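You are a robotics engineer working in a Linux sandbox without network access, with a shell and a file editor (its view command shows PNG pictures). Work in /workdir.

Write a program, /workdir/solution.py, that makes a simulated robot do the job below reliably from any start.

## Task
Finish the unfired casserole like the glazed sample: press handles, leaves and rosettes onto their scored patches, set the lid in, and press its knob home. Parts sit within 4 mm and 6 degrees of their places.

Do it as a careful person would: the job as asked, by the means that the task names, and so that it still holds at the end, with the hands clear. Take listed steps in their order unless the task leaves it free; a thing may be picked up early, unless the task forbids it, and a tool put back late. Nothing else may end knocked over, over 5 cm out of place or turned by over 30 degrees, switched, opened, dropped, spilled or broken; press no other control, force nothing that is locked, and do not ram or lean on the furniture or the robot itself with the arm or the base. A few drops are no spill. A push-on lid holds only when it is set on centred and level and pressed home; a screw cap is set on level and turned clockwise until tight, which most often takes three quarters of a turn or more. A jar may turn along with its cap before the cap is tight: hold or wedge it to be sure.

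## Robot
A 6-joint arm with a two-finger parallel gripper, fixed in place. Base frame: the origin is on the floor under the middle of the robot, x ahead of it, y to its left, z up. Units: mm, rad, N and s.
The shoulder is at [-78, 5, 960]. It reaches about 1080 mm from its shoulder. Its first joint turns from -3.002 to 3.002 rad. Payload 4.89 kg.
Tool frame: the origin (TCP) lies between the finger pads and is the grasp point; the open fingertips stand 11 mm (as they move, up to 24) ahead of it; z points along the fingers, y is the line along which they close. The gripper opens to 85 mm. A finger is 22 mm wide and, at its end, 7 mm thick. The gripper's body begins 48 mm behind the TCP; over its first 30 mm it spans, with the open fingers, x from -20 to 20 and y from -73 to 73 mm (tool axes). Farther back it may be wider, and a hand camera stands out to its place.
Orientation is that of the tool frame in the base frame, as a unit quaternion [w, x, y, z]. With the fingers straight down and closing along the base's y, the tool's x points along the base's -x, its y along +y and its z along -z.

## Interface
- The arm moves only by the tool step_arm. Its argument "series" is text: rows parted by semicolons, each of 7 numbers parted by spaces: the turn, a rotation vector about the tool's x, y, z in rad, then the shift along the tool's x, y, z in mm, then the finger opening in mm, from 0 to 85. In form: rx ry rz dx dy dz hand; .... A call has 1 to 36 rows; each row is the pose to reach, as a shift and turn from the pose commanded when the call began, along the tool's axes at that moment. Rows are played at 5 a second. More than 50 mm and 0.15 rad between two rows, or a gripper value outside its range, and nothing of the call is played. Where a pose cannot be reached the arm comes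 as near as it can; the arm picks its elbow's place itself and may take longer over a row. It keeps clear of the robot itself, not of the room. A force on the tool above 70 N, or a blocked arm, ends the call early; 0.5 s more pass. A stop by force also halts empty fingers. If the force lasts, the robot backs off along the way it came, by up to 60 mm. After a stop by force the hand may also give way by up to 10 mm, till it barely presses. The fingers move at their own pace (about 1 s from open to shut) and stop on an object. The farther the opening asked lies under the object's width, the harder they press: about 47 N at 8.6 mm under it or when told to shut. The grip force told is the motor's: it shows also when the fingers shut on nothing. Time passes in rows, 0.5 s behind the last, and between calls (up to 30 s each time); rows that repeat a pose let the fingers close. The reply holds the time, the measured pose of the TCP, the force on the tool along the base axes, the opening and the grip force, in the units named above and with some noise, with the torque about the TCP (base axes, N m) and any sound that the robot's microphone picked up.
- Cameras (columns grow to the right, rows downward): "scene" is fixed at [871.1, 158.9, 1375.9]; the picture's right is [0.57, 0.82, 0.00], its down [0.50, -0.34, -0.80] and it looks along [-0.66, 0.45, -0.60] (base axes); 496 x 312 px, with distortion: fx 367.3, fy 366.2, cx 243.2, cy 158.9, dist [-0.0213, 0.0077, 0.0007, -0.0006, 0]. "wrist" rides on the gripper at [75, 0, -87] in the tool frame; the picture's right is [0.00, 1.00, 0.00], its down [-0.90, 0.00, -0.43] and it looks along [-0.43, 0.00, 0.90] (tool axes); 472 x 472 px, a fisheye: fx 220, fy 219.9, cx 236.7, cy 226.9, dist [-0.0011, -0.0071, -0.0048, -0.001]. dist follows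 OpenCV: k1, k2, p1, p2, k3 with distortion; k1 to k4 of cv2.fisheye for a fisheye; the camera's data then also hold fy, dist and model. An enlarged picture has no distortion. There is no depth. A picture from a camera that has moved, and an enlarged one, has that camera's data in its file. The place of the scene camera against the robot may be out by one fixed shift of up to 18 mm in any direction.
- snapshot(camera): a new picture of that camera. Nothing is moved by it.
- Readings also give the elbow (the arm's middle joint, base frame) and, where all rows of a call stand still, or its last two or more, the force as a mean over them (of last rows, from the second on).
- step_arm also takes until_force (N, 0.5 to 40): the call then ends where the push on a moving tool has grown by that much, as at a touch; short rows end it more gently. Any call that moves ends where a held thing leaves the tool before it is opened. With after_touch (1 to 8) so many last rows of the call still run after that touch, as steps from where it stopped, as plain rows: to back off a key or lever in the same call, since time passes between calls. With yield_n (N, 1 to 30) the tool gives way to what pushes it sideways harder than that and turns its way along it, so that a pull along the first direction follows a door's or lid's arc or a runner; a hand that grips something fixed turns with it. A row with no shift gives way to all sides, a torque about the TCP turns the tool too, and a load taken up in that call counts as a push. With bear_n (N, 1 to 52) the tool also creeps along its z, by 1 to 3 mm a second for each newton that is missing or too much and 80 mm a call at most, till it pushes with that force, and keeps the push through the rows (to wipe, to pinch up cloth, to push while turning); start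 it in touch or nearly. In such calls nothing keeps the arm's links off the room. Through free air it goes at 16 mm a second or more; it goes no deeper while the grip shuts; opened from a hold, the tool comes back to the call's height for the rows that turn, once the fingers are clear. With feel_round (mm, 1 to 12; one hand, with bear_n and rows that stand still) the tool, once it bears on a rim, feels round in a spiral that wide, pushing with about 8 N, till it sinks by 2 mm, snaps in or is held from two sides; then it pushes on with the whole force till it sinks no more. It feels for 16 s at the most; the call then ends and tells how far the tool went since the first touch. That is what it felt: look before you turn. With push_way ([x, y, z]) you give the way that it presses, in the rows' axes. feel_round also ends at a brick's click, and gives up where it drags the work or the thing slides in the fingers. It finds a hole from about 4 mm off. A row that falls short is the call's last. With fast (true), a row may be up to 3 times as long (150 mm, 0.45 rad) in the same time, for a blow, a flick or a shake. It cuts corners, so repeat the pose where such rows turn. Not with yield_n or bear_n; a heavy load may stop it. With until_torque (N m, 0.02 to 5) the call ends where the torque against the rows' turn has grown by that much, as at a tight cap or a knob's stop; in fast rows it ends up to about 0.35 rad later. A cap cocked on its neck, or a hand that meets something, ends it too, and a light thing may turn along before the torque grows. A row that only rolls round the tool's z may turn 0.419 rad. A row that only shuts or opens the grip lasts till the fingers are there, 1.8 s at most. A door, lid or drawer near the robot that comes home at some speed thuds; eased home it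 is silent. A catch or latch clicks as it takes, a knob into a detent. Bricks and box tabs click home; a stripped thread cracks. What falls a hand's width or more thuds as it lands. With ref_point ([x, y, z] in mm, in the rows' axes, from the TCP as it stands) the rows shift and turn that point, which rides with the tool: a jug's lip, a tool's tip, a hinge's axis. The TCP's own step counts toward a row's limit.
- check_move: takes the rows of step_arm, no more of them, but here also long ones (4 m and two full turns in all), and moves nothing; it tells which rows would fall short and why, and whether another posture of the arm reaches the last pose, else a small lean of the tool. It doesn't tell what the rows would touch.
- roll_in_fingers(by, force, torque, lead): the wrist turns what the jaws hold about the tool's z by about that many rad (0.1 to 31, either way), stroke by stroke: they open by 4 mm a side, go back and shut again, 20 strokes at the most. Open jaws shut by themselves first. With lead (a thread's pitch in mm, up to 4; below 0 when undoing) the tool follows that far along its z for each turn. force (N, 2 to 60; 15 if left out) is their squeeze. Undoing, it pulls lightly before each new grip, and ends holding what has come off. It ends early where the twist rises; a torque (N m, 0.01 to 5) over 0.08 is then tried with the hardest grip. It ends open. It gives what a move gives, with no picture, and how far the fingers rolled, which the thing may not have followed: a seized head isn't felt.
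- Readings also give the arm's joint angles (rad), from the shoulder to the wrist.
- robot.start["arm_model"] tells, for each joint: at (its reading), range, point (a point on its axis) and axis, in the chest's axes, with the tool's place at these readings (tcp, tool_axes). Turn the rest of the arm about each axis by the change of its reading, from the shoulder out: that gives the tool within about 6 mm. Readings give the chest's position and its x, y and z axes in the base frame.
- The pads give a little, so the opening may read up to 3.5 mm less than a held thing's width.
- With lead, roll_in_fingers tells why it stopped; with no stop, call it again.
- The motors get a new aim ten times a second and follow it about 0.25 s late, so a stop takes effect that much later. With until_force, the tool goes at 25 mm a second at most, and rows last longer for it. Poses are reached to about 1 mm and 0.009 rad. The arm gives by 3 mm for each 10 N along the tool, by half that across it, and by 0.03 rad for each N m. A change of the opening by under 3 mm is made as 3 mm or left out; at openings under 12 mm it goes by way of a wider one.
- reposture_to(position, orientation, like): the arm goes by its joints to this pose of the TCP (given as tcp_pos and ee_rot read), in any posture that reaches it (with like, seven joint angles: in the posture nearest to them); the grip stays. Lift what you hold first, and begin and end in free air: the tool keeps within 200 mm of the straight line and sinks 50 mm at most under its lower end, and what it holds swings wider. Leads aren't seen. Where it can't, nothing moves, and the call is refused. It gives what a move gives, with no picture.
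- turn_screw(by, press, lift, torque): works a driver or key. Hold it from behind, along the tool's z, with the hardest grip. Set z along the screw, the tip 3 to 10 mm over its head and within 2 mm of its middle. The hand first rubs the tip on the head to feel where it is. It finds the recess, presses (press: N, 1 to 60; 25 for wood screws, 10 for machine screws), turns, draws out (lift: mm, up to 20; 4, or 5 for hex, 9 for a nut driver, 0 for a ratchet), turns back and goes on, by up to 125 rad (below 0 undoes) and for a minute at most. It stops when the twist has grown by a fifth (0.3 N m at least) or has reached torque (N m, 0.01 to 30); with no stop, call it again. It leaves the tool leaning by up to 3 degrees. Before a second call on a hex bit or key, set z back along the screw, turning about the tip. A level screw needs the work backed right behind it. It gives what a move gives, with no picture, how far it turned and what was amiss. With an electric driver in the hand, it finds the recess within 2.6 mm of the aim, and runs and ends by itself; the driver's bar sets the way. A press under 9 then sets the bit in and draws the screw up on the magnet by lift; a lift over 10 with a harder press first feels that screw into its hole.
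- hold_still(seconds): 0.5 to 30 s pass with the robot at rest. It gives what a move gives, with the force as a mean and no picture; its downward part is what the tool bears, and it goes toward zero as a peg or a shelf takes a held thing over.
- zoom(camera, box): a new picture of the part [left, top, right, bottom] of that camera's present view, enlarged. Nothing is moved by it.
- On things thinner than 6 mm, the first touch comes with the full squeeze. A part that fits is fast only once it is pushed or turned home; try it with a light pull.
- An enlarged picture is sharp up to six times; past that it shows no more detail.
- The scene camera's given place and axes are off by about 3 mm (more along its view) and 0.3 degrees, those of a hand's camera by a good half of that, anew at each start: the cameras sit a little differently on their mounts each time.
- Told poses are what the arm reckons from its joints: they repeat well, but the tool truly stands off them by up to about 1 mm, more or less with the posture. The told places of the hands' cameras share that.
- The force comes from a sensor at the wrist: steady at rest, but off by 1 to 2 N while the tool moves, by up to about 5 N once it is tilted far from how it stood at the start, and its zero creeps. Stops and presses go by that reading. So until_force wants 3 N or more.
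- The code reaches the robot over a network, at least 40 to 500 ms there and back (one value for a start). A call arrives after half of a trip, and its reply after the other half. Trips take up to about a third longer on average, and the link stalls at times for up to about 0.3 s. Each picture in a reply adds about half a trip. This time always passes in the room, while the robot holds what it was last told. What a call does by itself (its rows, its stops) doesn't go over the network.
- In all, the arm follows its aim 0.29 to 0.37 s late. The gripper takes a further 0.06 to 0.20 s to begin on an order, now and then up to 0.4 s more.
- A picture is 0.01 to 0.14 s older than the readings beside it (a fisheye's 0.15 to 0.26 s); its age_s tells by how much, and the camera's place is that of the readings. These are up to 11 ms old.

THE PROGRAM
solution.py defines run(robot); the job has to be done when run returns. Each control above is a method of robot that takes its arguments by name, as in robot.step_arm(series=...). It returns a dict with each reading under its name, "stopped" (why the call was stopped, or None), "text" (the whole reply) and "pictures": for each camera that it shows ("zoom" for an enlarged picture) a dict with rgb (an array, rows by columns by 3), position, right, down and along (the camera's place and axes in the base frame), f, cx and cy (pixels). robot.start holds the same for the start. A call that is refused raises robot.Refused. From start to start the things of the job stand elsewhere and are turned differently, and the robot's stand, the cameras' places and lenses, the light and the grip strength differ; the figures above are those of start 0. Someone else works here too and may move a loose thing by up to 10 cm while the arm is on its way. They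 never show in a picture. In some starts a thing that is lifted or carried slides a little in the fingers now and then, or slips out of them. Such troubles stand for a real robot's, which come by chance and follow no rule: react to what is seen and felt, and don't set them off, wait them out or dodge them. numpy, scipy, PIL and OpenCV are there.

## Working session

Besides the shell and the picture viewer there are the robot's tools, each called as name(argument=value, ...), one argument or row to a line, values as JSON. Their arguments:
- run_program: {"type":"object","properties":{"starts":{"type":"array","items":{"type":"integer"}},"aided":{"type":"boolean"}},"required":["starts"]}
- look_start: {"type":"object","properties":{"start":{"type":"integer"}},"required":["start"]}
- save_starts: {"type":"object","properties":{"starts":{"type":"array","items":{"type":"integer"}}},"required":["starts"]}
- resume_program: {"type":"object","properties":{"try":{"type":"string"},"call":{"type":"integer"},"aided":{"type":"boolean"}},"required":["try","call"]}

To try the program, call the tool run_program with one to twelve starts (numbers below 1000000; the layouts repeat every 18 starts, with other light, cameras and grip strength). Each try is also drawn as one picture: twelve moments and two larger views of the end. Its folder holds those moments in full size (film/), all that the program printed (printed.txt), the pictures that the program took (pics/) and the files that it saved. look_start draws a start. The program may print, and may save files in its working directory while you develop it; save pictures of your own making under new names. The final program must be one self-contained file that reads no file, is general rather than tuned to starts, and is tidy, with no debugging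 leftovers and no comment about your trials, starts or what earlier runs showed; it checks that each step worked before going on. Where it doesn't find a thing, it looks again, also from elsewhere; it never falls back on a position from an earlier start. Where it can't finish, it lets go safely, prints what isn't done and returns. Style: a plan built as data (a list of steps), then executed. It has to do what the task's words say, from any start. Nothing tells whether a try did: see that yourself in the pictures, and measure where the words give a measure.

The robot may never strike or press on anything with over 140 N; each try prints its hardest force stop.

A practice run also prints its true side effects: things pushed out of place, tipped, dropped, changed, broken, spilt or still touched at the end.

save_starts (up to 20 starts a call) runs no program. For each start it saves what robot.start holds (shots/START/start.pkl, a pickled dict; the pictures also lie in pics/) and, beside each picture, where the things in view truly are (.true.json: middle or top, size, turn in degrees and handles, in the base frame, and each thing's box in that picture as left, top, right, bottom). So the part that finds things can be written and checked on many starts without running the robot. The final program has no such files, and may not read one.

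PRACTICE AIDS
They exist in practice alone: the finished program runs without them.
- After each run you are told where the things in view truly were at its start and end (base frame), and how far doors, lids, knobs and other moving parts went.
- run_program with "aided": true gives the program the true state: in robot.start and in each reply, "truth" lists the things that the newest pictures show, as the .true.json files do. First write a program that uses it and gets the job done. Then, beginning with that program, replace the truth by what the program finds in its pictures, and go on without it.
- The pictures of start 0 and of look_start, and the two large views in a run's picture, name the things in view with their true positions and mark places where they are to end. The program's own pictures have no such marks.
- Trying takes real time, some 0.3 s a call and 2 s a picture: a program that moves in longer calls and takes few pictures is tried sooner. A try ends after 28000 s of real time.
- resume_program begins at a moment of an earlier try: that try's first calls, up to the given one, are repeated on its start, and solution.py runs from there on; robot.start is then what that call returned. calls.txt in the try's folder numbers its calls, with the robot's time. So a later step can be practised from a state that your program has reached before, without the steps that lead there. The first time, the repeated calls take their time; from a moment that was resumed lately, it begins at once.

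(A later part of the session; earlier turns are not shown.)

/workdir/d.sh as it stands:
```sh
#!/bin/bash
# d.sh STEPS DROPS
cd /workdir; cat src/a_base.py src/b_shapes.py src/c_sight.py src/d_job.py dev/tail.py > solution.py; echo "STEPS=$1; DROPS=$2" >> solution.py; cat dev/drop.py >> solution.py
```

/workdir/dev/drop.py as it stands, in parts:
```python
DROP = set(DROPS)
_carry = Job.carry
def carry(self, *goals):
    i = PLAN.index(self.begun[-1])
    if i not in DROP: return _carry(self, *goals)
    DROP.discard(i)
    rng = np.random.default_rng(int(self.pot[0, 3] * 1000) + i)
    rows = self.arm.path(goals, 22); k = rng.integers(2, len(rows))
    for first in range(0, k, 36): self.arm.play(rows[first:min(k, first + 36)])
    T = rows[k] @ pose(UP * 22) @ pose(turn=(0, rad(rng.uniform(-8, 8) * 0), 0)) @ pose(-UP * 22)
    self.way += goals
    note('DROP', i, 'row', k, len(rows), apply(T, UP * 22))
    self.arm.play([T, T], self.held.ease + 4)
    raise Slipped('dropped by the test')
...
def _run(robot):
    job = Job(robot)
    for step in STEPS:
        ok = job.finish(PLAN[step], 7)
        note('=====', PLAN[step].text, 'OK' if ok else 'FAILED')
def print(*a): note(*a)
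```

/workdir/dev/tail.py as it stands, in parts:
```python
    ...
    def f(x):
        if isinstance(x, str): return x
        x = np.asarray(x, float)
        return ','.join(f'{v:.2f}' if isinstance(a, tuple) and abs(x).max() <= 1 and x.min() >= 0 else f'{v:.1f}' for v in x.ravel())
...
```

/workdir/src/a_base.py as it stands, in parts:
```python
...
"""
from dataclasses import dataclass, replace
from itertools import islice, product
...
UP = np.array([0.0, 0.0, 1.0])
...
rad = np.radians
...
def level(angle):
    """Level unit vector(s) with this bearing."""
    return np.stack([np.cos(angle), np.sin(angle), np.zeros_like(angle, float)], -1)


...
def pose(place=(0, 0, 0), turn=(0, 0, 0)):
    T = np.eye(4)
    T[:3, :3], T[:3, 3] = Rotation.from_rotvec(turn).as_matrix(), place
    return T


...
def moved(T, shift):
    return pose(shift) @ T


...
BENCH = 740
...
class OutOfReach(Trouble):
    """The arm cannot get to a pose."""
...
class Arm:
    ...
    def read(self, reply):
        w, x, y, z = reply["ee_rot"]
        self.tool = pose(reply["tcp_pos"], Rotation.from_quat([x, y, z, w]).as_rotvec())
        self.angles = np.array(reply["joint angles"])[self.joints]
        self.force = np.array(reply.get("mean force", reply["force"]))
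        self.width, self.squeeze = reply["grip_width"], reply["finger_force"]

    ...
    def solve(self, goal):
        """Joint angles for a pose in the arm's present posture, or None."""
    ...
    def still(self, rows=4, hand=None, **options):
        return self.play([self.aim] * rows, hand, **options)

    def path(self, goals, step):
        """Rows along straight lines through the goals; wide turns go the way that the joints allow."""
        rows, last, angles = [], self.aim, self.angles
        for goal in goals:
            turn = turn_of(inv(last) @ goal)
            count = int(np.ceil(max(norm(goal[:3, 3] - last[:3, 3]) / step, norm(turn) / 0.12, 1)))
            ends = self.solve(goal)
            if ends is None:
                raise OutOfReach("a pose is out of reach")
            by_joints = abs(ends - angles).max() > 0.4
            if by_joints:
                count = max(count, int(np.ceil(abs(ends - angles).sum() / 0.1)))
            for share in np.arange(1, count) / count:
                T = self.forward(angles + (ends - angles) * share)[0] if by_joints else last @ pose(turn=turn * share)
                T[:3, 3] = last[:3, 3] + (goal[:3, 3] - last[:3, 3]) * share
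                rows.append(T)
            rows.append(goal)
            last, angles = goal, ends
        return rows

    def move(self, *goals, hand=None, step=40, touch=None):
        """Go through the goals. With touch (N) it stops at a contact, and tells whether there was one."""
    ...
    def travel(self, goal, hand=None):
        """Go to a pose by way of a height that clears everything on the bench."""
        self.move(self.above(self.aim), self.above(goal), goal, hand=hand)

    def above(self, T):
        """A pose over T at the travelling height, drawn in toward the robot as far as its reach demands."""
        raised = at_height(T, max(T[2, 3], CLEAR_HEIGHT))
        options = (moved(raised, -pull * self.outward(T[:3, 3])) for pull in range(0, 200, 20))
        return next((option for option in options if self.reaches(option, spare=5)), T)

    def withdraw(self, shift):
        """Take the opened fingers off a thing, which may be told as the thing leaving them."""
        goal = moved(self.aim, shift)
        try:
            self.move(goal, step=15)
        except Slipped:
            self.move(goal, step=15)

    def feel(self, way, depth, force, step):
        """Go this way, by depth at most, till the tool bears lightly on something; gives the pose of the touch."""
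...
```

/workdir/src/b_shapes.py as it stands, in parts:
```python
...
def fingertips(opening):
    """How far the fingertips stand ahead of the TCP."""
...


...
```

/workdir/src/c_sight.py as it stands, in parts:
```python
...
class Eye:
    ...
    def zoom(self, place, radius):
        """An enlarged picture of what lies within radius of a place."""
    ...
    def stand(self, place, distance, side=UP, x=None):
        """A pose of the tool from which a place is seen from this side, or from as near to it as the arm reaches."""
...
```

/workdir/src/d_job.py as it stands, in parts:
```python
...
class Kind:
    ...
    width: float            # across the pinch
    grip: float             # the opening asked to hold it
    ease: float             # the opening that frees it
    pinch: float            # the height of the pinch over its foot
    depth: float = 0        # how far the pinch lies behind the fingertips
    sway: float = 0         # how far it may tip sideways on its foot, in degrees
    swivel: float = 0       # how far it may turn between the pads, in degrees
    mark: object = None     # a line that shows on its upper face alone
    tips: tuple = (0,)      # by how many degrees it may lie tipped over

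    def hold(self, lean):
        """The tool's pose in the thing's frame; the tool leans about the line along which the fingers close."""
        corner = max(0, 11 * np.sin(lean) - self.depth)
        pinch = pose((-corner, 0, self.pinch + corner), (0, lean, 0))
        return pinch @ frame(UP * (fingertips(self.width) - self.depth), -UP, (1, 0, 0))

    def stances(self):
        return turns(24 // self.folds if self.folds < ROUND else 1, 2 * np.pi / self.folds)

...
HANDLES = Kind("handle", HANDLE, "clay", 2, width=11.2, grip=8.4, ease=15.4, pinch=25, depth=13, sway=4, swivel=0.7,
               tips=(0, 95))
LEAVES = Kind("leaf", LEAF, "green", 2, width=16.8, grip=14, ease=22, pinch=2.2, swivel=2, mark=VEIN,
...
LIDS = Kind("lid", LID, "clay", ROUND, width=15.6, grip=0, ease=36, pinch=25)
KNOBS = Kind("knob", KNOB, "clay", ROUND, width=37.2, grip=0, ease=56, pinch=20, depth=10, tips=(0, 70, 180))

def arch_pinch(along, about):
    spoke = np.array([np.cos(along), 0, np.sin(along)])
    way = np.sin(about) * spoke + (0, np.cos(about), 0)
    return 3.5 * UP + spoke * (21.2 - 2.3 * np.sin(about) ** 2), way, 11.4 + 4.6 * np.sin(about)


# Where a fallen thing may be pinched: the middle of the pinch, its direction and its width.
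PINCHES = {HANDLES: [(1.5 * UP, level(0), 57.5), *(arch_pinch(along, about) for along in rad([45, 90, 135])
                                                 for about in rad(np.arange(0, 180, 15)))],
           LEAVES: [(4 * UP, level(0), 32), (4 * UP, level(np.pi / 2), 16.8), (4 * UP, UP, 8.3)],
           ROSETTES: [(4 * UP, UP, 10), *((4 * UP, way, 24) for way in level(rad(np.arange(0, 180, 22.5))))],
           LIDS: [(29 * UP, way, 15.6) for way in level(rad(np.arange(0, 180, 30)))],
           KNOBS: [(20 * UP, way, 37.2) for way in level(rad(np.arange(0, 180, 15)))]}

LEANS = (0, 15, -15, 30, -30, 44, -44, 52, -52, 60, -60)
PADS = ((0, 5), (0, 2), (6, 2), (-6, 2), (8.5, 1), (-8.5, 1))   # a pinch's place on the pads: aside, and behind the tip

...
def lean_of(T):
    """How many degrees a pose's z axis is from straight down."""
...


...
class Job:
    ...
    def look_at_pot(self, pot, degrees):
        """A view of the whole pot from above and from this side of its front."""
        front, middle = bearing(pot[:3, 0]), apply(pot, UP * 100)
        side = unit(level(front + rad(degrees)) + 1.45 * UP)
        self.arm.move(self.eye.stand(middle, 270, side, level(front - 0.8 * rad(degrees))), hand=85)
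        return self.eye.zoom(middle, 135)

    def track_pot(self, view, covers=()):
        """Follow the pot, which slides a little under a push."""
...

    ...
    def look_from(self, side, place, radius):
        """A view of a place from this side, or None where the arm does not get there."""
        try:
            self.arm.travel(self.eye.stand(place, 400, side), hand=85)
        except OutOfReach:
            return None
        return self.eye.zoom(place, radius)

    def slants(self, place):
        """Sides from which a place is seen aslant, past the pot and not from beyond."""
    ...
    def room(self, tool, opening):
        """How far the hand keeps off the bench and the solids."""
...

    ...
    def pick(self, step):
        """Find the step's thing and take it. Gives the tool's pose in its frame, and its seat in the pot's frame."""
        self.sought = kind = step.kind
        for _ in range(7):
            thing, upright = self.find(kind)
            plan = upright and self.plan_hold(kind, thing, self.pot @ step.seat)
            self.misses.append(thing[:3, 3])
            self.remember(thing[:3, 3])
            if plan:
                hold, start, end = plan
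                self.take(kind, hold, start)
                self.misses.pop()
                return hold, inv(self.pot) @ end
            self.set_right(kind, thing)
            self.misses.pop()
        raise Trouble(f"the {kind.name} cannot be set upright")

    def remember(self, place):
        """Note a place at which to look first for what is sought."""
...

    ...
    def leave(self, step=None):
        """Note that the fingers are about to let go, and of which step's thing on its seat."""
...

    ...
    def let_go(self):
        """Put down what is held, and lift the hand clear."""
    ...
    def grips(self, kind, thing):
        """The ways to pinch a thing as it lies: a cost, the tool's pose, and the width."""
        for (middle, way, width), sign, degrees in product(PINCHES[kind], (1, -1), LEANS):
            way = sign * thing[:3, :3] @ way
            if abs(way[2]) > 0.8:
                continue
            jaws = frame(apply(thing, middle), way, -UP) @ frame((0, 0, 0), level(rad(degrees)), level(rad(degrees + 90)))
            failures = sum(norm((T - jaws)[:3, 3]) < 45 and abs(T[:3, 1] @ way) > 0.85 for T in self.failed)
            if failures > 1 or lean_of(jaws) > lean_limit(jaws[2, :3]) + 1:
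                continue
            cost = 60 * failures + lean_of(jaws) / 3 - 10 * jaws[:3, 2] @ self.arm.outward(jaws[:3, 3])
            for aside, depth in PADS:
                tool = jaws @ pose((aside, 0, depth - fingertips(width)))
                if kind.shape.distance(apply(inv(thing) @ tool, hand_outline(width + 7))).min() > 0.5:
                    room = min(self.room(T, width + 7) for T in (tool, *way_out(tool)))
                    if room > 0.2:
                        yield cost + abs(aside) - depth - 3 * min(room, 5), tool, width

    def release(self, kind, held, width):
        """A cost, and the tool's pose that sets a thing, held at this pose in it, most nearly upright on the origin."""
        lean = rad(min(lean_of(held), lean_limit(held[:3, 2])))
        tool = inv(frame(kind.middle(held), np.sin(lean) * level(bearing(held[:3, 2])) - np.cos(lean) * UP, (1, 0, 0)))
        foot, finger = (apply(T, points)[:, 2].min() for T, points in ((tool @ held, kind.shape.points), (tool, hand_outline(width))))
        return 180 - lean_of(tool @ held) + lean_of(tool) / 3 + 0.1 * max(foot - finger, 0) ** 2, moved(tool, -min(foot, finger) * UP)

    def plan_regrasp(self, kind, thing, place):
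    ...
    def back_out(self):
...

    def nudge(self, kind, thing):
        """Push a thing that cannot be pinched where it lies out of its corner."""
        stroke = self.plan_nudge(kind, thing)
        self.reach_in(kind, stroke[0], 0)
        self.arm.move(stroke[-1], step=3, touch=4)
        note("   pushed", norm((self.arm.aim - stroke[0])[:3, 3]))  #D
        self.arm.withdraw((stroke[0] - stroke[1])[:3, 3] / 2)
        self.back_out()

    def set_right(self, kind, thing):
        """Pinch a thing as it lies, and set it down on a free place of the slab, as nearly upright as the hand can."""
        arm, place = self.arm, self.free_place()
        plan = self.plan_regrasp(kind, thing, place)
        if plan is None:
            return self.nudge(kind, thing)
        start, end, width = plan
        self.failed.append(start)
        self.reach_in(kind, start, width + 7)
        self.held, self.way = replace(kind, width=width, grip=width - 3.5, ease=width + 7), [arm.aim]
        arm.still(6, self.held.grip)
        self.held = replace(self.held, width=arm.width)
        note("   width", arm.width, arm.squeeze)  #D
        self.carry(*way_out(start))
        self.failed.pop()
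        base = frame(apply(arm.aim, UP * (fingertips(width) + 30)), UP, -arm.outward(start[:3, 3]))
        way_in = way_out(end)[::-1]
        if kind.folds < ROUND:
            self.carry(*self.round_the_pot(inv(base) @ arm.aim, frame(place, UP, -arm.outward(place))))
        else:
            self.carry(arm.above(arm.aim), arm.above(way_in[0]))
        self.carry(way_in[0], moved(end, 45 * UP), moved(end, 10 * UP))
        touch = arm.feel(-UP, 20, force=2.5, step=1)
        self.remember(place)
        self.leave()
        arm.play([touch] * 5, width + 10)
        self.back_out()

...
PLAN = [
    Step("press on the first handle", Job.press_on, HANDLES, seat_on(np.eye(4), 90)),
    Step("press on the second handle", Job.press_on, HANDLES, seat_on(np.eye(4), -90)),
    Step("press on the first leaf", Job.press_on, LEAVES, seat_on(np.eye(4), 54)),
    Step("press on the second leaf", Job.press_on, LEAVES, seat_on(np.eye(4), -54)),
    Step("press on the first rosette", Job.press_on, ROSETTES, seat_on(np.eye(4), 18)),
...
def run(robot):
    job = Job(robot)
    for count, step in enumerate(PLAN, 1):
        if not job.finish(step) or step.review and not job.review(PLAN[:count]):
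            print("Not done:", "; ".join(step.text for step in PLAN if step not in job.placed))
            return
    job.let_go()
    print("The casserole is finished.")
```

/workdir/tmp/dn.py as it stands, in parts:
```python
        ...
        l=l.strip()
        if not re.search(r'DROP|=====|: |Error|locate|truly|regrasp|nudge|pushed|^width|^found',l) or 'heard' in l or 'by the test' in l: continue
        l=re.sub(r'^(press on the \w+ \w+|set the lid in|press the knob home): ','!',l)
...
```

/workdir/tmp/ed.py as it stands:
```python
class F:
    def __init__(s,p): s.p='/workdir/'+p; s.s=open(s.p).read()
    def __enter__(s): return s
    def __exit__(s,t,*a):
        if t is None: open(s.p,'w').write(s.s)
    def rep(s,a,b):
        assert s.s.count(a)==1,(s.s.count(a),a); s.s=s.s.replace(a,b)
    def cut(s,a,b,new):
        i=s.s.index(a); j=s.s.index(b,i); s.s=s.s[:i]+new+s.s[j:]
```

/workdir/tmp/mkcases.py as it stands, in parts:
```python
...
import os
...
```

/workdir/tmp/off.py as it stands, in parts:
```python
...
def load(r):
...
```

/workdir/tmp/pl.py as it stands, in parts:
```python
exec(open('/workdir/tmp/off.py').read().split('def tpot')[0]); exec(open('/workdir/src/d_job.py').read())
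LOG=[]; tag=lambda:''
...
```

run_program(
  starts=[100,101,102,106],
  aided=true,
)

```text
start 100: the program ran to its end; ended at 1941 s after 768 calls; force stops 0; side effects: none; picture: runs/073_start100/film.png
truly, at the start (base frame, mm): loop handle middle [555.0, 568.0, 780.0], turned 41.0 degrees; loop handle middle [607.0, 508.0, 780.0], turned 41.0 degrees; clay leaf middle [494.0, 516.0, 769.0], turned -49.0 degrees; clay leaf middle [546.0, 455.0, 769.0], turned -49.0 degrees; clay rosette middle [434.0, 464.0, 769.0], turned -49.0 degrees; clay rosette middle [486.0, 403.0, 769.0], turned -49.0 degrees; knobless lid middle [301.0, 934.0, 757.0], turned 103.0 degrees; clay knob middle [143.0, 748.0, 754.0], turned -154.0 degrees; white witness cone middle [33.0, 839.0, 774.0], turned -45.0 degrees; pink witness cone middle [58.0, 864.0, 774.0], turned -45.0 degrees; unfired casserole middle [385.0, 675.0, 803.0], turned -45.0 degrees; dark cone rack middle [57.0, 863.0, 748.0], turned 45.0 degrees; yellow witness cone middle [84.0, 890.0, 774.0], turned -45.0 degrees; three-point stilt middle [-44.0, 911.0, 746.0], turned -45.0 degrees
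truly, at the end (base frame, mm): loop handle middle [481.0, 611.0, 750.0], turned -140.0 degrees; loop handle middle [610.0, 503.0, 772.0], turned -122.0 degrees; clay leaf middle [395.0, 589.0, 836.0], turned -171.0 degrees; clay leaf middle [293.0, 691.0, 836.0], turned -99.0 degrees; clay rosette middle [434.0, 464.0, 769.0], turned -49.0 degrees; clay rosette middle [486.0, 403.0, 769.0], turned -49.0 degrees; knobless lid middle [301.0, 934.0, 757.0], turned 103.0 degrees; clay knob middle [143.0, 748.0, 754.0], turned -154.0 degrees; unfired casserole middle [382.0, 678.0, 803.0], turned -45.0 degrees; glazed sample middle [527.0, 986.0, 929.0], turned -45.0 degrees; yellow witness cone middle [84.0, 890.0, 774.0], turned -45.0 degrees; pink witness cone middle [58.0, 864.0, 774.0], turned -45.0 degrees; white witness cone middle [33.0, 839.0, 774.0], turned -45.0 degrees; dark cone rack middle [57.0, 863.0, 748.0], turned 45.0 degrees; sample plinth middle [527.0, 986.0, 795.0], turned -45.0 degrees; slate slab middle [520.0, 486.0, 752.0], turned -49.0 degrees
truly, parts that move: brown carton left top flap turns from 90 (shut) to 0 (open) degrees: 0 at the start, 0 to 0 on the way, 0 at the end; brown carton left wall turns from 90 (shut) to 0 (open) degrees: 2 at the start, 2 to 2 on the way, 2 at the end; brown carton front top flap turns from 90 (shut) to 0 (open) degrees: 0 at the start, 0 to 0 on the way, 0 at the end; brown carton left bottom flap turns from 90 (shut) to 0 (open) degrees: 0 at the start, 0 to 0 on the way, 0 at the end

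start 101: the program ran to its end; ended at 1897 s after 728 calls; force stops 0; side effects: none; picture: runs/073_start101/film.png
truly, at the start (base frame, mm): loop handle middle [449.0, 622.0, 780.0], turned 45.0 degrees; loop handle middle [507.0, 566.0, 780.0], turned 45.0 degrees; clay leaf middle [393.0, 565.0, 769.0], turned -45.0 degrees; clay leaf middle [450.0, 509.0, 769.0], turned -45.0 degrees; clay rosette middle [337.0, 508.0, 769.0], turned -45.0 degrees; clay rosette middle [394.0, 452.0, 769.0], turned -45.0 degrees; knobless lid middle [66.0, 824.0, 757.0], turned -137.0 degrees; clay knob middle [231.0, 955.0, 754.0], turned -113.0 degrees; red tape gun middle [598.0, 377.0, 769.0], turned 55.0 degrees; slate slab middle [422.0, 537.0, 752.0], turned -45.0 degrees; brown carton left bottom flap middle [684.0, 140.0, 748.0], turned to 0.0 degrees (shut 90.0, open 0.0); brown carton left wall middle [739.0, 195.0, 748.0], turned to 2.0 degrees (shut 90.0, open 0.0); brown carton front bottom flap middle [699.0, 119.0, 742.0], turned to 0.0 degrees (shut 90.0, open 0.0)
truly, at the end (base frame, mm): loop handle middle [348.0, 639.0, 844.0], turned 45.0 degrees; loop handle middle [465.0, 593.0, 772.0], turned -121.0 degrees; clay leaf middle [292.0, 620.0, 836.0], turned -171.0 degrees; clay leaf middle [190.0, 723.0, 836.0], turned 81.0 degrees; clay rosette middle [337.0, 508.0, 769.0], turned -44.0 degrees; clay rosette middle [394.0, 447.0, 769.0], turned -44.0 degrees; knobless lid middle [66.0, 824.0, 757.0], turned -137.0 degrees; clay knob middle [231.0, 955.0, 754.0], turned -113.0 degrees; unfired casserole middle [279.0, 709.0, 803.0], turned -45.0 degrees; glazed sample middle [421.0, 1022.0, 929.0], turned -45.0 degrees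; yellow witness cone middle [-22.0, 925.0, 774.0], turned -45.0 degrees; pink witness cone middle [-48.0, 900.0, 774.0], turned -45.0 degrees; white witness cone middle [-73.0, 874.0, 774.0], turned -45.0 degrees; dark cone rack middle [-49.0, 898.0, 748.0], turned 45.0 degrees; slate slab middle [422.0, 537.0, 752.0], turned -45.0 degrees; sample plinth middle [421.0, 1022.0, 795.0], turned -45.0 degrees
truly, parts that move: brown carton left bottom flap turns from 90 (shut) to 0 (open) degrees: 0 at the start, 0 to 0 on the way, 0 at the end; brown carton left wall turns from 90 (shut) to 0 (open) degrees: 2 at the start, 2 to 2 on the way, 2 at the end; brown carton front bottom flap turns from 90 (shut) to 0 (open) degrees: 0 at the start, 0 to 0 on the way, 0 at the end; brown carton left top flap turns from 90 (shut) to 0 (open) degrees: 0 at the start, 0 to 0 on the way, 0 at the end; brown carton front top flap turns from 90 (shut) to 0 (open) degrees: 0 at the start, 0 to 0 on the way, 0 at the end

start 102: the program ran to its end; ended at 3361 s after 1391 calls; force stops 0; side effects: none; picture: runs/073_start102/film.png
truly, at the start (base frame, mm): loop handle middle [497.0, 464.0, 780.0], turned 44.0 degrees; loop handle middle [552.0, 407.0, 780.0], turned 44.0 degrees; clay leaf middle [439.0, 409.0, 769.0], turned -46.0 degrees; clay leaf middle [495.0, 351.0, 769.0], turned -46.0 degrees; clay rosette middle [382.0, 353.0, 769.0], turned -46.0 degrees; clay rosette middle [437.0, 296.0, 769.0], turned -46.0 degrees; knobless lid middle [277.0, 818.0, 757.0], turned 151.0 degrees; clay knob middle [201.0, 676.0, 754.0], turned -179.0 degrees; red tape gun middle [668.0, 235.0, 769.0], turned 55.0 degrees; brown carton left bottom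 flap middle [755.0, -2.0, 748.0], turned to 0.0 degrees (shut 90.0, open 0.0); brown carton front bottom flap middle [770.0, -22.0, 742.0], turned to 0.0 degrees (shut 90.0, open 0.0); brown carton left wall middle [810.0, 53.0, 748.0], turned to 2.0 degrees (shut 90.0, open 0.0); brown carton middle [827.0, 35.0, 742.0], turned -45.0 degrees; brown carton left top flap middle [864.0, 108.0, 748.0], turned to 0.0 degrees (shut 90.0, open 0.0); slate slab middle [467.0, 380.0, 752.0], turned -46.0 degrees
truly, at the end (base frame, mm): loop handle middle [420.0, 498.0, 843.0], turned 45.0 degrees; loop handle middle [444.0, 367.0, 772.0], turned -30.0 degrees; clay leaf middle [364.0, 478.0, 836.0], turned -171.0 degrees; clay rosette middle [376.0, 354.0, 769.0], turned -47.0 degrees; clay rosette middle [437.0, 296.0, 769.0], turned -46.0 degrees; knobless lid middle [277.0, 818.0, 757.0], turned 151.0 degrees; clay knob middle [201.0, 676.0, 754.0], turned -179.0 degrees; pink witness cone middle [23.0, 758.0, 774.0], turned -45.0 degrees; yellow witness cone middle [48.0, 784.0, 774.0], turned -45.0 degrees; white witness cone middle [-3.0, 733.0, 774.0], turned -45.0 degrees; dark cone rack middle [21.0, 757.0, 748.0], turned 45.0 degrees; little red lid middle [-4.0, 859.0, 753.0], turned -45.0 degrees; three-point stilt middle [-79.0, 805.0, 746.0], turned -45.0 degrees; little red pot middle [122.0, 924.0, 769.0], turned -45.0 degrees; little red lid middle [-74.0, 930.0, 753.0], turned -45.0 degrees; three-point stilt middle [-143.0, 868.0, 746.0], turned -45.0 degrees
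truly, parts that move: brown carton left bottom flap turns from 90 (shut) to 0 (open) degrees: 0 at the start, 0 to 0 on the way, 0 at the end; brown carton front bottom flap turns from 90 (shut) to 0 (open) degrees: 0 at the start, 0 to 0 on the way, 0 at the end; brown carton left wall turns from 90 (shut) to 0 (open) degrees: 2 at the start, 2 to 2 on the way, 2 at the end; brown carton left top flap turns from 90 (shut) to 0 (open) degrees: 0 at the start, 0 to 0 on the way, 0 at the end; brown carton front top flap turns from 90 (shut) to 0 (open) degrees: 0 at the start, 0 to 0 on the way, 0 at the end

start 106: the program ran to its end; ended at 1174 s after 495 calls; force stops 0; side effects: none; picture: runs/073_start106/film.png
truly, at the start (base frame, mm): loop handle middle [410.0, 578.0, 780.0], turned 45.0 degrees; loop handle middle [467.0, 521.0, 780.0], turned 45.0 degrees; clay leaf middle [354.0, 521.0, 769.0], turned -45.0 degrees; clay leaf middle [410.0, 465.0, 769.0], turned -45.0 degrees; clay rosette middle [297.0, 465.0, 769.0], turned -45.0 degrees; clay rosette middle [353.0, 408.0, 769.0], turned -45.0 degrees; knobless lid middle [76.0, 831.0, 757.0], turned -4.0 degrees; clay knob middle [58.0, 649.0, 754.0], turned -123.0 degrees; slate slab middle [382.0, 493.0, 752.0], turned -45.0 degrees; unfired casserole middle [244.0, 675.0, 803.0], turned -45.0 degrees; red tape gun middle [562.0, 342.0, 769.0], turned 55.0 degrees
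truly, at the end (base frame, mm): loop handle middle [171.0, 745.0, 844.0], turned -135.0 degrees; loop handle middle [311.0, 608.0, 843.0], turned 45.0 degrees; clay leaf middle [152.0, 689.0, 836.0], turned -99.0 degrees; clay leaf middle [256.0, 588.0, 836.0], turned -171.0 degrees; clay rosette middle [297.0, 465.0, 769.0], turned -45.0 degrees; clay rosette middle [353.0, 408.0, 769.0], turned -45.0 degrees; knobless lid middle [76.0, 831.0, 757.0], turned -4.0 degrees; clay knob middle [58.0, 649.0, 754.0], turned -123.0 degrees; unfired casserole middle [242.0, 677.0, 803.0], turned -45.0 degrees; glazed sample middle [385.0, 986.0, 929.0], turned -45.0 degrees; yellow witness cone middle [-58.0, 890.0, 774.0], turned -45.0 degrees; pink witness cone middle [-83.0, 864.0, 774.0], turned -45.0 degrees; white witness cone middle [-109.0, 839.0, 774.0], turned -45.0 degrees; dark cone rack middle [-85.0, 863.0, 748.0], turned 45.0 degrees; slate slab middle [382.0, 493.0, 752.0], turned -45.0 degrees; sample plinth middle [385.0, 986.0, 795.0], turned -45.0 degrees
truly, parts that move: brown carton left top flap turns from 90 (shut) to 0 (open) degrees: 0 at the start, 0 to 0 on the way, 0 at the end; brown carton left wall turns from 90 (shut) to 0 (open) degrees: 2 at the start, 2 to 2 on the way, 2 at the end; brown carton left bottom flap turns from 90 (shut) to 0 (open) degrees: 0 at the start, 0 to 0 on the way, 0 at the end; brown carton front top flap turns from 90 (shut) to 0 (open) degrees: 0 at the start, 0 to 0 on the way, 0 at the end; brown carton front bottom flap turns from 90 (shut) to 0 (open) degrees: 0 at the start, 0 to 0 on the way, 0 at the end
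```

```bash
cd /workdir; ls runs | tail -1; sed -i 's/|regrasp|/|regrasp|nudge|pushed|/' tmp/dn.py; cat > dn.sh <<'E'
python tmp/dn.py $1 ${2:-40} all | grep -E "##|RG|nudge|FAILED|!" | sed -E 's/ e-?[0-9.]+,-?[0-9.]+,-?[0-9.]+//g; s/ m[0-9.]+//g' | cut -c1-${3:-600}
E
chmod +x dn.sh; ./dn.sh $(ls runs | tail -1 | cut -c1-3)
```

```text
073_start106
## 073_start100
 * first handle OK | found DROP 519,539,842 c20 loc 496,565,770 t97 #26 RG 0/60 w57.5 t37 r5.0 !the fingers met something beside the handle #27 c57 found
 * second handle FAILED | loc 496,564,771 t96 #55 RG 16/-44 w16.0 t39 r1.9 =14.8 c118 !it slipped out of the fingers #56 c119 loc 497,561,770 t96 #73 RG 31/-44 w16.0 t46 r3.1 =12.8 c154 !the handle is not in the fingers #74 c155 loc 498,561,770 t97 #91 RG 36/55 w15.8 t50 r0.91 =12.4 c191 !the handle is not in the fingers #92 c192 loc 498,560,770 t97 #109 RG 16/-44 w16.0 t38 r1.8 =15.2 c228 loc 599,522,771 t95 #123 RG -15/60 w57.5 t20 r5.0 =58.0 c263 loc 538,573,770 t97 #137 RG -15/60 w57.5 t22 r5.4 =58.0 c299 loc 612,513,770 t97 #151 RG -15/60 w57.5 t22 r5.6 =58.0 c334 loc 550,581,770 t98 #165
 * second leaf OK | loc 423,566,742 t174 #307 RG 44/-44 w32.0 t98 r0.55 =32.0 c696 DROP 427,535,820 c697 loc 359,533,747 t93 #323 RG -16/60 w32.0 t18 r1.5 =32.0 c732 found
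## 073_start101
 * first handle OK | found DROP 370,618,874 c20 found !the handle is not where it was #16 c37 found
 * second handle FAILED | loc 359,623,749 t102 #44 RG 32/-44 w15.8 t28 r1.8 =10.8 c97 !it slipped out of the fingers #45 c98 loc 356,620,749 t101 #62 RG 44/-44 w16.0 t28 r0.37 =12.8 c135 !the handle is not in the fingers #63 c136 loc 357,615,748 t112 #80 nudge -144.0 -6.0 11.0 0.30 -28.0 #81 c168 pushed 14.0 #81 c172 loc 356,610,748 t113 #94 nudge -144.0 -12.0 5.0 0.30 -30.0 #95 c196 pushed 12.0 #95 c200 loc 350,605,747 t114 #108 nudge -144.0 -12.0 5.0 0.30 -32.0 #109 c224 pushed 12.8 #109 c228 loc 345,602,748 t114 #122 nudge -144.0 -12.0 11.0 0.30 -28.0 #123 c252 pushed 18.5 #123 c256 loc 334
 * second leaf OK | loc 300,577,747 t93 #297 RG -30/60 w32.0 t3 r1.2 =28.4 c657 DROP 308,566,832 c658 loc 299,575,747 t90 #311 RG 60/44 w8.3 t46 r5.2 =8.0 c692 found
## 073_start102
 * first handle OK | found DROP 465,452,853 c20 loc 450,515,749 t126 #26 RG -32/60 w57.5 t37 r3.6 =57.6 c55 found
 * second handle FAILED | loc 539,419,772 t97 #53 RG -30/60 w57.5 t7 r2.8 =57.6 c122 DROP 534,427,847 c123 loc 537,422,771 t96 #71 RG 44/-44 w16.0 t19 r2.5 =13.0 c159 !the handle is not in the fingers #72 c160 loc 536,421,772 t97 #89 RG 60/-44 w16.0 t10 r2.6 =13.0 c196 !the handle is not in the fingers #90 c198 loc 537,423,771 t97 #107 RG 0/-44 w16.0 t46 r1.9 =15.1 c232 loc 470,463,772 t96 #121 RG 15/-44 w57.5 t37 r5.0 =58.0 c265 loc 533,425,771 t96 #135 RG 0/44 w16.0 t46 r2.3 =15.5 c298 loc 465,458,771 t97 #149 RG 15/-44 w57.5 t38 r5.6 =57.6 c331 loc 532,425,772 t96 #163 RG 0/-44 w16.0 t46 r2
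 * second leaf FAILED | !no loose leaf was found #537 c1357 !no loose leaf was found #551 c1390
## 073_start106
 * second handle OK | found RG 0/10 w12.6 t0 r10.4 =11.6 c65 DROP 387,581,852 c66 loc 400,566,771 t95 #44 RG -30/60 w57.5 t5 r2.4 =58.0 c103 !it slipped out of the fingers #45 c110 loc 468,525,779 t1 #62 RG 0/1 w11.4 t0 r14.2 =11.2 c147 found !a pose is out of reach #86 c221 letting go: a pose is out of reach #86 c221
 * second leaf OK | loc 259,513,744 t171 #117 RG -16/60 w16.8 t99 r1.9 =17.2 c293 !it slipped out of the fingers #118 c294 loc 248,515,743 t179 #132 RG -30/60 w32.0 t89 r1.9 =32.0 c330 loc 389,489,772 t88 #142 RG 60/-28 w32.0 t0 r3.8 =32.0 c360 !it slipped out of the fingers #143 c361 loc 432,494,771 t28 #156 RG 20/-10 w32.0 t0 r0.43 =28.8 c391 !the leaf is not in the fingers #157 c392 loc 430,492,768 t179 #169 RG 60/-44 w16.8 t77 r1.4 =16.8 c423 loc 340,501,772 t88 #181 RG -16/60 w32.0 t13 r1.7 =32.0 c458 found
```

```bash
cd /workdir && grep -n -B9 -A4 "letting go" runs/073_start106/notes.txt | cut -c1-130; grep -n -E "DROP 2|no loose" runs/073_start102/notes.txt; python tmp/sh.py 073_start102:533-537+073_start101:80,81,108 4 300
```

```text
42-   touch -0.9,0.3,0.0,-0.0 proud -0.8 #76 c191
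43-   force 3.2 #76 c191
44-   eased -0.7,-2.5,-1.7,1.3 gap -0.1 #78 c194
45-   touch -1.3,-2.7,-3.6,0.1 proud -0.9 #80 c202
46-   touch 0.3,-2.1,-7.0,0.9 proud -1.9 #82 c209
47-   touch 1.2,0.4,0.7,0.2 proud -2.4 #84 c216
48-   force 5.0 #84 c217
49-   eased 1.2,-0.3,-0.8,1.3 gap 1.7 #86 c220
50-press on the second handle: a pose is out of reach #86 c221
51:letting go: a pose is out of reach #86 c221
52-   check 1.2,-0.1,-2.4,-2.0 0.74,1.00 #88 c224
53-===== press on the second handle OK #88 c224
54-   found leaf 353.9,520.7,765.0 134.8 #90 c227
55-leaf at 353.7,520.2,765.0 lean 0.00 16.8 18.6 #92 c232
170:DROP 2.0 row 26.0 32.0 368.8,442.5,848.9 #502 c1266
188:press on the second leaf: no loose leaf was found #537 c1357
191:press on the second leaf: no loose leaf was found #551 c1390
```

View /workdir/tmp/m.png

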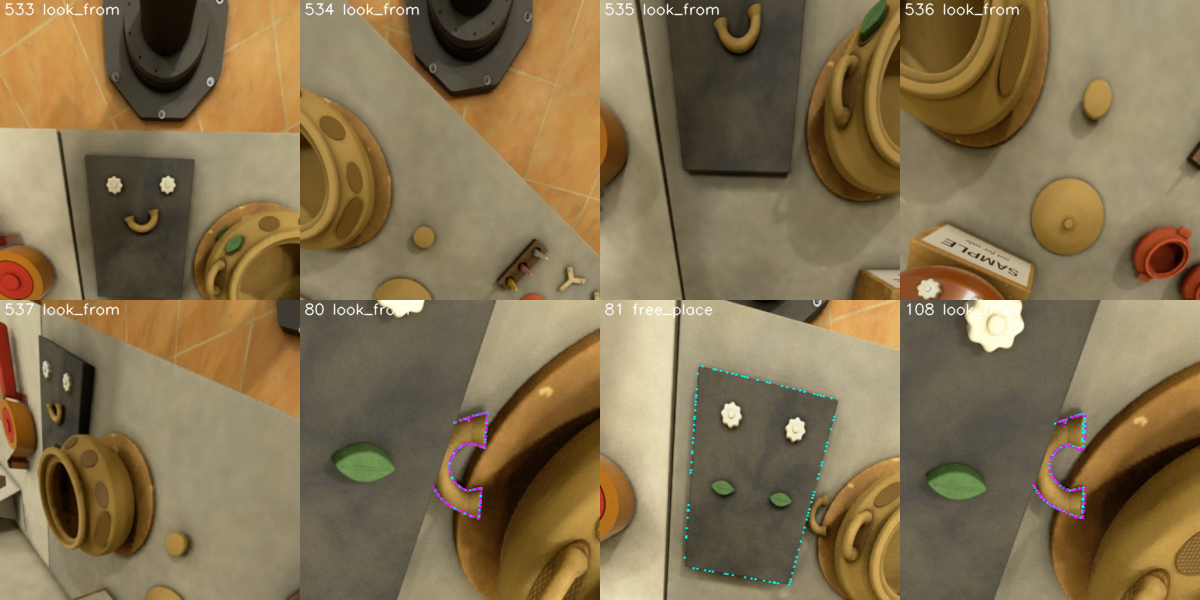

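save_starts(
  starts=[106],
)

```text
shots/106: start.pkl, pics/000_scene.true.json, pics/000_wrist.true.json
```

```bash
cd /workdir && cat > tmp/p4.py <<'E'
__name__='x'
exec(open('/workdir/tmp/pl.py').read())
np.set_printoptions(precision=2)
class R: start=pickle.load(open(f'shots/106/start.pkl','rb'))
j=Job(R); a=j.arm; L=load('073_start106'); print(a.limits.T)
for i in (72,74,76,80,82,84,86):
    s=a.solve(L[i]['tool']); print(i,L[i]['tag'],s,a.solve(L[i]['tool']@pose(-45*UP)))
    if s is not None: a.angles=s
E
python tmp/p4.py
```

```text
[[-2.97 -1.66  0.03 -1.15 -2.97 -3.05]
 [ 2.97  1.95  2.86  4.76  2.97  3.05]]
72 look_at_patch stick [1.47 1.05 0.8  1.42 2.29 0.78] [1.51 1.09 0.62 1.26 2.28 0.82]
74 look_at_patch touch_patch [1.47 1.06 0.77 1.38 2.28 0.8 ] [1.5  1.12 0.58 1.22 2.27 0.84]
76 look_at_patch touch_patch [1.48 1.1  0.71 1.31 2.31 0.82] [1.51 1.17 0.49 1.13 2.29 0.87]
80 look_at_patch touch_patch [1.47 1.06 0.77 1.38 2.28 0.8 ] [1.51 1.12 0.58 1.22 2.27 0.84]
82 look_at_patch touch_patch [1.48 1.1  0.71 1.3  2.32 0.84] [1.52 1.17 0.49 1.11 2.3  0.88]
84 look_at_patch touch_patch [1.49 1.21 0.52 1.05 2.38 0.95] None
86 look_at_patch stick [1.49 1.21 0.52 1.06 2.38 0.95] None
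```

```bash
cd /workdir && python - <<'E'
import sys; sys.path.insert(0,'tmp')
from ed import F
with F('src/a_base.py') as f:
    f.rep('''            if ends is None:
                raise OutOfReach("a pose is out of reach")
''','''            if ends is None and count > 4:
                raise OutOfReach("a pose is out of reach")
            ends = angles if ends is None else ends
''')
    f.rep('''        goal = moved(self.aim, shift)
        try:
            self.move(goal, step=15)
        except Slipped:
            self.move(goal, step=15)
''','''        goal = moved(self.aim, shift)
        with suppress(OutOfReach):
            try:
                self.move(goal, step=15)
            except Slipped:
                self.move(goal, step=15)
''')
    f.rep('from dataclasses','from contextlib import suppress\nfrom dataclasses')
with F('src/d_job.py') as f:
    f.rep('''        try:
            self.arm.travel(self.eye.stand(place, 400, side), hand=85)
        except OutOfReach:
            return None
        return self.eye.zoom(place, radius)
''','''        for distance in (400, 320, 250):
            with suppress(OutOfReach):
                tool = self.eye.stand(place, distance, side)
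                if self.room(tool, 85) > 25:
                    self.arm.travel(tool, hand=85)
                    return self.eye.zoom(place, radius)
        return None
''')
    f.rep('''may lie tipped over
''','''may lie tipped over
    topple: float = 50      # from how many degrees of tip it rights itself when it is let go
''')
    f.rep('tips=(0, 95))','tips=(0, 95), topple=9)'); f.rep('tips=(0, 70, 180))','tips=(0, 70, 180), topple=15)')
    f.rep('11.4 + 4.6 * np.sin(about)','11.4 + 4 * np.sin(about), 25 + 35 * np.sin(about)')
    f.rep('# Where a fallen thing may be pinched: the middle of the pinch, its direction and its width.','# Where a fallen thing may be pinched: the middle of the pinch, its direction, its width and how slippery it is.')
    f.rep('level(0), 57.5)','level(0), 57.5, 50)')
    f.rep('[(4 * UP, level(0), 32), (4 * UP, level(np.pi / 2), 16.8), (4 * UP, UP, 8.3)]','[(4 * UP, level(0), 32, 60), (4 * UP, level(np.pi / 2), 16.8, 15), (4 * UP, UP, 8.3, 10)]')
    f.rep('[(4 * UP, UP, 10), *((4 * UP, way, 24)','[(4 * UP, UP, 10, 20), *((4 * UP, way, 24, 15)')
    f.rep('way, 15.6)','way, 15.6, 20)'); f.rep('way, 37.2)','way, 37.2, 40)')
    f.rep('PADS = ((0, 5), (0, 2), (6, 2), (-6, 2), (8.5, 1), (-8.5, 1))   # a pinch\'s place on the pads: aside, and behind the tip',
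          "# Where on the pads the middle of a pinch may lie: aside, and behind the fingertips.\nPADS = ((0, 5), (0, 2), (6, 4), (-6, 4), (8, 2), (-8, 2), (9, 1), (-9, 1))")
    f.rep('for (middle, way, width), sign, degrees','for (middle, way, width, slip), sign, degrees')
    f.rep('yield cost + abs(aside) - depth - 3 * min(room, 5)','yield cost + slip / depth - 4 * min(room, 3)')
    f.rep('''        return 180 - lean_of(tool @ held) + lean_of(tool) / 3 + 0.1 * max(foot - finger, 0) ** 2, moved(tool, -min(foot, finger) * UP)
''','''        tip, drop = 180 - lean_of(tool @ held), max(foot - finger, 0)
        cost = np.interp(tip, (0, kind.topple, kind.topple + 10, 100, 180), (0, 25, 80, 120, 200))
        return cost + drop + lean_of(tool) / 3, moved(tool, (drop - foot) * UP)
''')
    f.rep('''        self.held, self.way = replace(kind, width=width, grip=width - 3.5, ease=width + 7), [arm.aim]
        arm.still(6, self.held.grip)
        self.held = replace(self.held, width=arm.width)
''','''        self.held, self.way = replace(kind, grip=width - 3, ease=width + 7), [arm.aim]
        for grip in width - np.array([3, 6, 8]):
            arm.still(6, grip)
            if arm.width > grip + 2:
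                break
        self.held = replace(self.held, width=arm.width, grip=grip)
''')
    f.rep('''        self.failed.pop()
        base''','''        base''')
    f.rep('''        self.remember(place)
        self.leave()
''','''        self.remember(place)
        self.failed, self.misses = [], []
        self.leave()
''')
    f.rep('''            self.set_right(kind, thing)
            self.misses.pop()
''','''            self.set_right(kind, thing)
''')
    f.rep('step=3, touch=4)','step=3, touch=10)')
    f.rep('''        self.back_out()

    def set_right''','''        self.back_out()
        self.track_pot(self.look_at_pot(self.pot, 0))

    def set_right''')
    f.rep('self.arm.move(self.eye.stand(middle, 270, side, level(front - 0.8 * rad(degrees))), hand=85)','''if self.arm.aim[2, 3] < BENCH + 135:
            self.arm.move(self.arm.above(self.arm.aim))
        self.arm.move(self.eye.stand(middle, 270, side, level(front - 0.8 * rad(degrees))), hand=85)''')
E
python tmp/mkcases.py 073_start10[0126]; python tmp/pl.py 2>&1 | grep -E "HANDLE|LEAF" | sed -E 's/ +/ /g; s/regrasp [0-9]+//; s/\[.*\]//' | cut -c1-100 | awk '{printf "%s%s", $0, (NR%2?" | ":"\n")}'
```

```text
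71
0 100 37 HANDLE  0  -6.8 lean 0.0 -0.4 w 11.4 tip 0.0 room 13.8 5.1 s | 1 100 89 LEAF  0  13.1 lean 0.0 -0.4 w 32 tip 0.0 room 0.6 0.9 s
2 100 156 LEAF  27 nudge 48.0 12 5 0 -14 2.1 s | 6 101 39 HANDLE  144  153.2 lean 23.0 60.0 w 57.5 tip 103.4 room 1.7 2.9 s
7 101 291 LEAF  178  126.6 lean 60.0 -44.0 w 16.8 tip 74.0 room 0.9 0.8 s | 8 101 311 LEAF  178  131.2 lean 60.0 -44.0 w 16.8 tip 78.4 room 1.3 0.8 s
9 102 32 HANDLE  1  -6.6 lean 0.0 0.7 w 11.4 tip 0.0 room 13.6 4.4 s | 10 102 138 LEAF  5  67.7 lean 15.0 20.0 w 32 tip 0.0 room 1.0 0.9 s
11 102 265 LEAF  177  184.9 lean -15.1 60.0 w 32 tip 102.1 room 0.2 0.9 s | 17 103 37 HANDLE  116 nudge -132.0 0 2.5 0.6 -42 2.0 s
18 103 73 HANDLE  142  138.0 lean 0.0 -44.0 w 57.5 tip 101.3 room 5.5 2.7 s | 19 103 87 HANDLE  98  67.3 lean -30.0 60.0 w 57.5 tip 8.3 room 4.5 2.1 s
20 103 291 LEAF  86 nudge -156.0 0 11 0 -12 1.1 s | 21 103 347 LEAF  87 nudge -156.0 0 11 0 -12 1.1 s
25 100 37 HANDLE  102  161.5 lean 0.0 -44.0 w 57.5 tip 58.0 room 0.7 2.0 s | 29 101 39 HANDLE  117 nudge -132.0 0 11 0.3 -34 2.0 s
30 101 180 HANDLE  107  155.1 lean -36.1 54.7 w 15.4 tip 53.7 room 0.9 3.1 s | 31 101 299 HANDLE  54 NONE grips 0 6.6 s
32 101 431 HANDLE  102 nudge -132.0 0 11 0.3 -34 2.0 s | 33 101 547 LEAF  3  2.5 lean 0.0 0.9 w 16.8 tip 0.0 room 1.4 0.7 s
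34 101 569 LEAF  93  40.2 lean 0.0 60.0 w 32 tip 33.0 room 3.0 1.3 s | 35 101 584 LEAF  177  130.7 lean 60.0 -44.0 w 16.8 tip 78.5 room 0.9 0.7 s
37 102 37 HANDLE  98  112.4 lean 0.0 -44.0 w 57.5 tip 53.8 room 6.9 2.1 s | 38 102 55 HANDLE  67 nudge 36.0 0 5 0.6 -38 2.8 s
39 102 129 HANDLE  68 nudge 36.0 0 5 0.6 -38 2.8 s | 42 103 63 HANDLE  96  54.4 lean -44.0 52.3 w 57.5 tip 0.0 room 1.1 2.1 s
43 103 81 HANDLE  85  111.5 lean 0.0 -44.0 w 15.3 tip 28.8 room 1.6 2.2 s | 44 103 95 HANDLE  99  69.8 lean -30.0 60.0 w 57.5 tip 9.0 room 5.0 2.1 s
45 103 249 LEAF  177  144.3 lean 44.1 -44.0 w 16.8 tip 92.9 room 0.3 0.9 s | 46 103 259 LEAF  87  37.4 lean 0.0 60.0 w 32 tip 27.3 room 4.4 1.0 s
49 100 0 LEAF  0 NONE grips 0 5.2 s | 50 100 0 LEAF  0 nudge 12.0 -12 2.5 0.6 -8 2.5 s
51 100 0 LEAF  0 NONE grips 0 5.2 s | 53 100 26 HANDLE  97  111.9 lean 0.0 -44.0 w 57.5 tip 52.6 room 6.2 1.7 s
54 100 307 LEAF  174  197.8 lean 0.0 -44.0 w 32 tip 130.3 room 0.9 0.7 s | 55 100 323 LEAF  93  44.0 lean 0.0 60.0 w 32 tip 32.8 room 2.3 0.8 s
56 101 44 HANDLE  102  133.0 lean 31.9 -44.0 w 15.3 tip 28.3 room 1.2 1.9 s | 57 101 80 HANDLE  112 nudge -144.0 -6 11 0.3 -28 2.0 s
58 101 94 HANDLE  113 nudge -144.0 -12 5 0.3 -30 2.2 s | 59 101 136 HANDLE  115  171.1 lean 46.4 -44.0 w 14.9 tip 52.1 room 0.9 1.9 s
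60 101 150 HANDLE  97  76.8 lean 44.0 -44.0 w 57.5 tip 9.2 room 1.1 2.1 s | 61 101 297 LEAF  93  49.7 lean 60.1 44.0 w 8.3 tip 46.0 room 1.7 0.8 s
62 102 26 HANDLE  126  125.3 lean -32.0 60.0 w 57.5 tip 37.1 room 2.2 1.6 s | 63 102 53 HANDLE  97  64.2 lean -30.0 60.0 w 57.5 tip 6.7 room 4.1 2.1 s
64 106 44 HANDLE  95  41.4 lean 60.0 -35.4 w 57.5 tip 0.0 room 2.6 2.0 s | 65 106 62 HANDLE  1  -6.7 lean 0.0 1.0 w 11.4 tip 0.0 room 14.2 5.2 s
66 106 117 LEAF  171  151.5 lean -16.5 60.0 w 16.8 tip 99.1 room 0.8 0.8 s | 67 106 132 LEAF  179  168.7 lean -30.0 60.0 w 32 tip 88.9 room 1.5 0.9 s
68 106 142 LEAF  88  38.7 lean 0.0 60.0 w 32 tip 27.8 room 2.7 1.4 s | 69 106 156 LEAF  28  70.2 lean 19.9 -10.0 w 32 tip 0.0 room 0.6 0.7 s
70 106 169 LEAF  179  128.1 lean 60.0 -44.0 w 16.8 tip 76.6 room 0.5 0.9 s | 
```

```bash
cd /workdir && python - <<'E'
import sys; sys.path.insert(0,'tmp')
from ed import F
with F('dev/drop.py') as f:
    f.rep('DROP = set(DROPS)','DROP = list(DROPS)')
    f.rep('if i not in DROP:','if i not in DROP or self.held is not PLAN[i].kind:')
    f.rep('DROP.discard(i)','DROP.remove(i)')
    f.rep('+ i)','+ i + 10 * len(DROP))')
    f.rep('PLAN[step], 7)','PLAN[step], 9)')
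    f.s+='''    job.let_go()
    job.look_at_pot(job.pot, 0)
'''
E
./d.sh "range(4)" "[0,0,1,1,1,2,3,3]"
```

```text
(no output)
```

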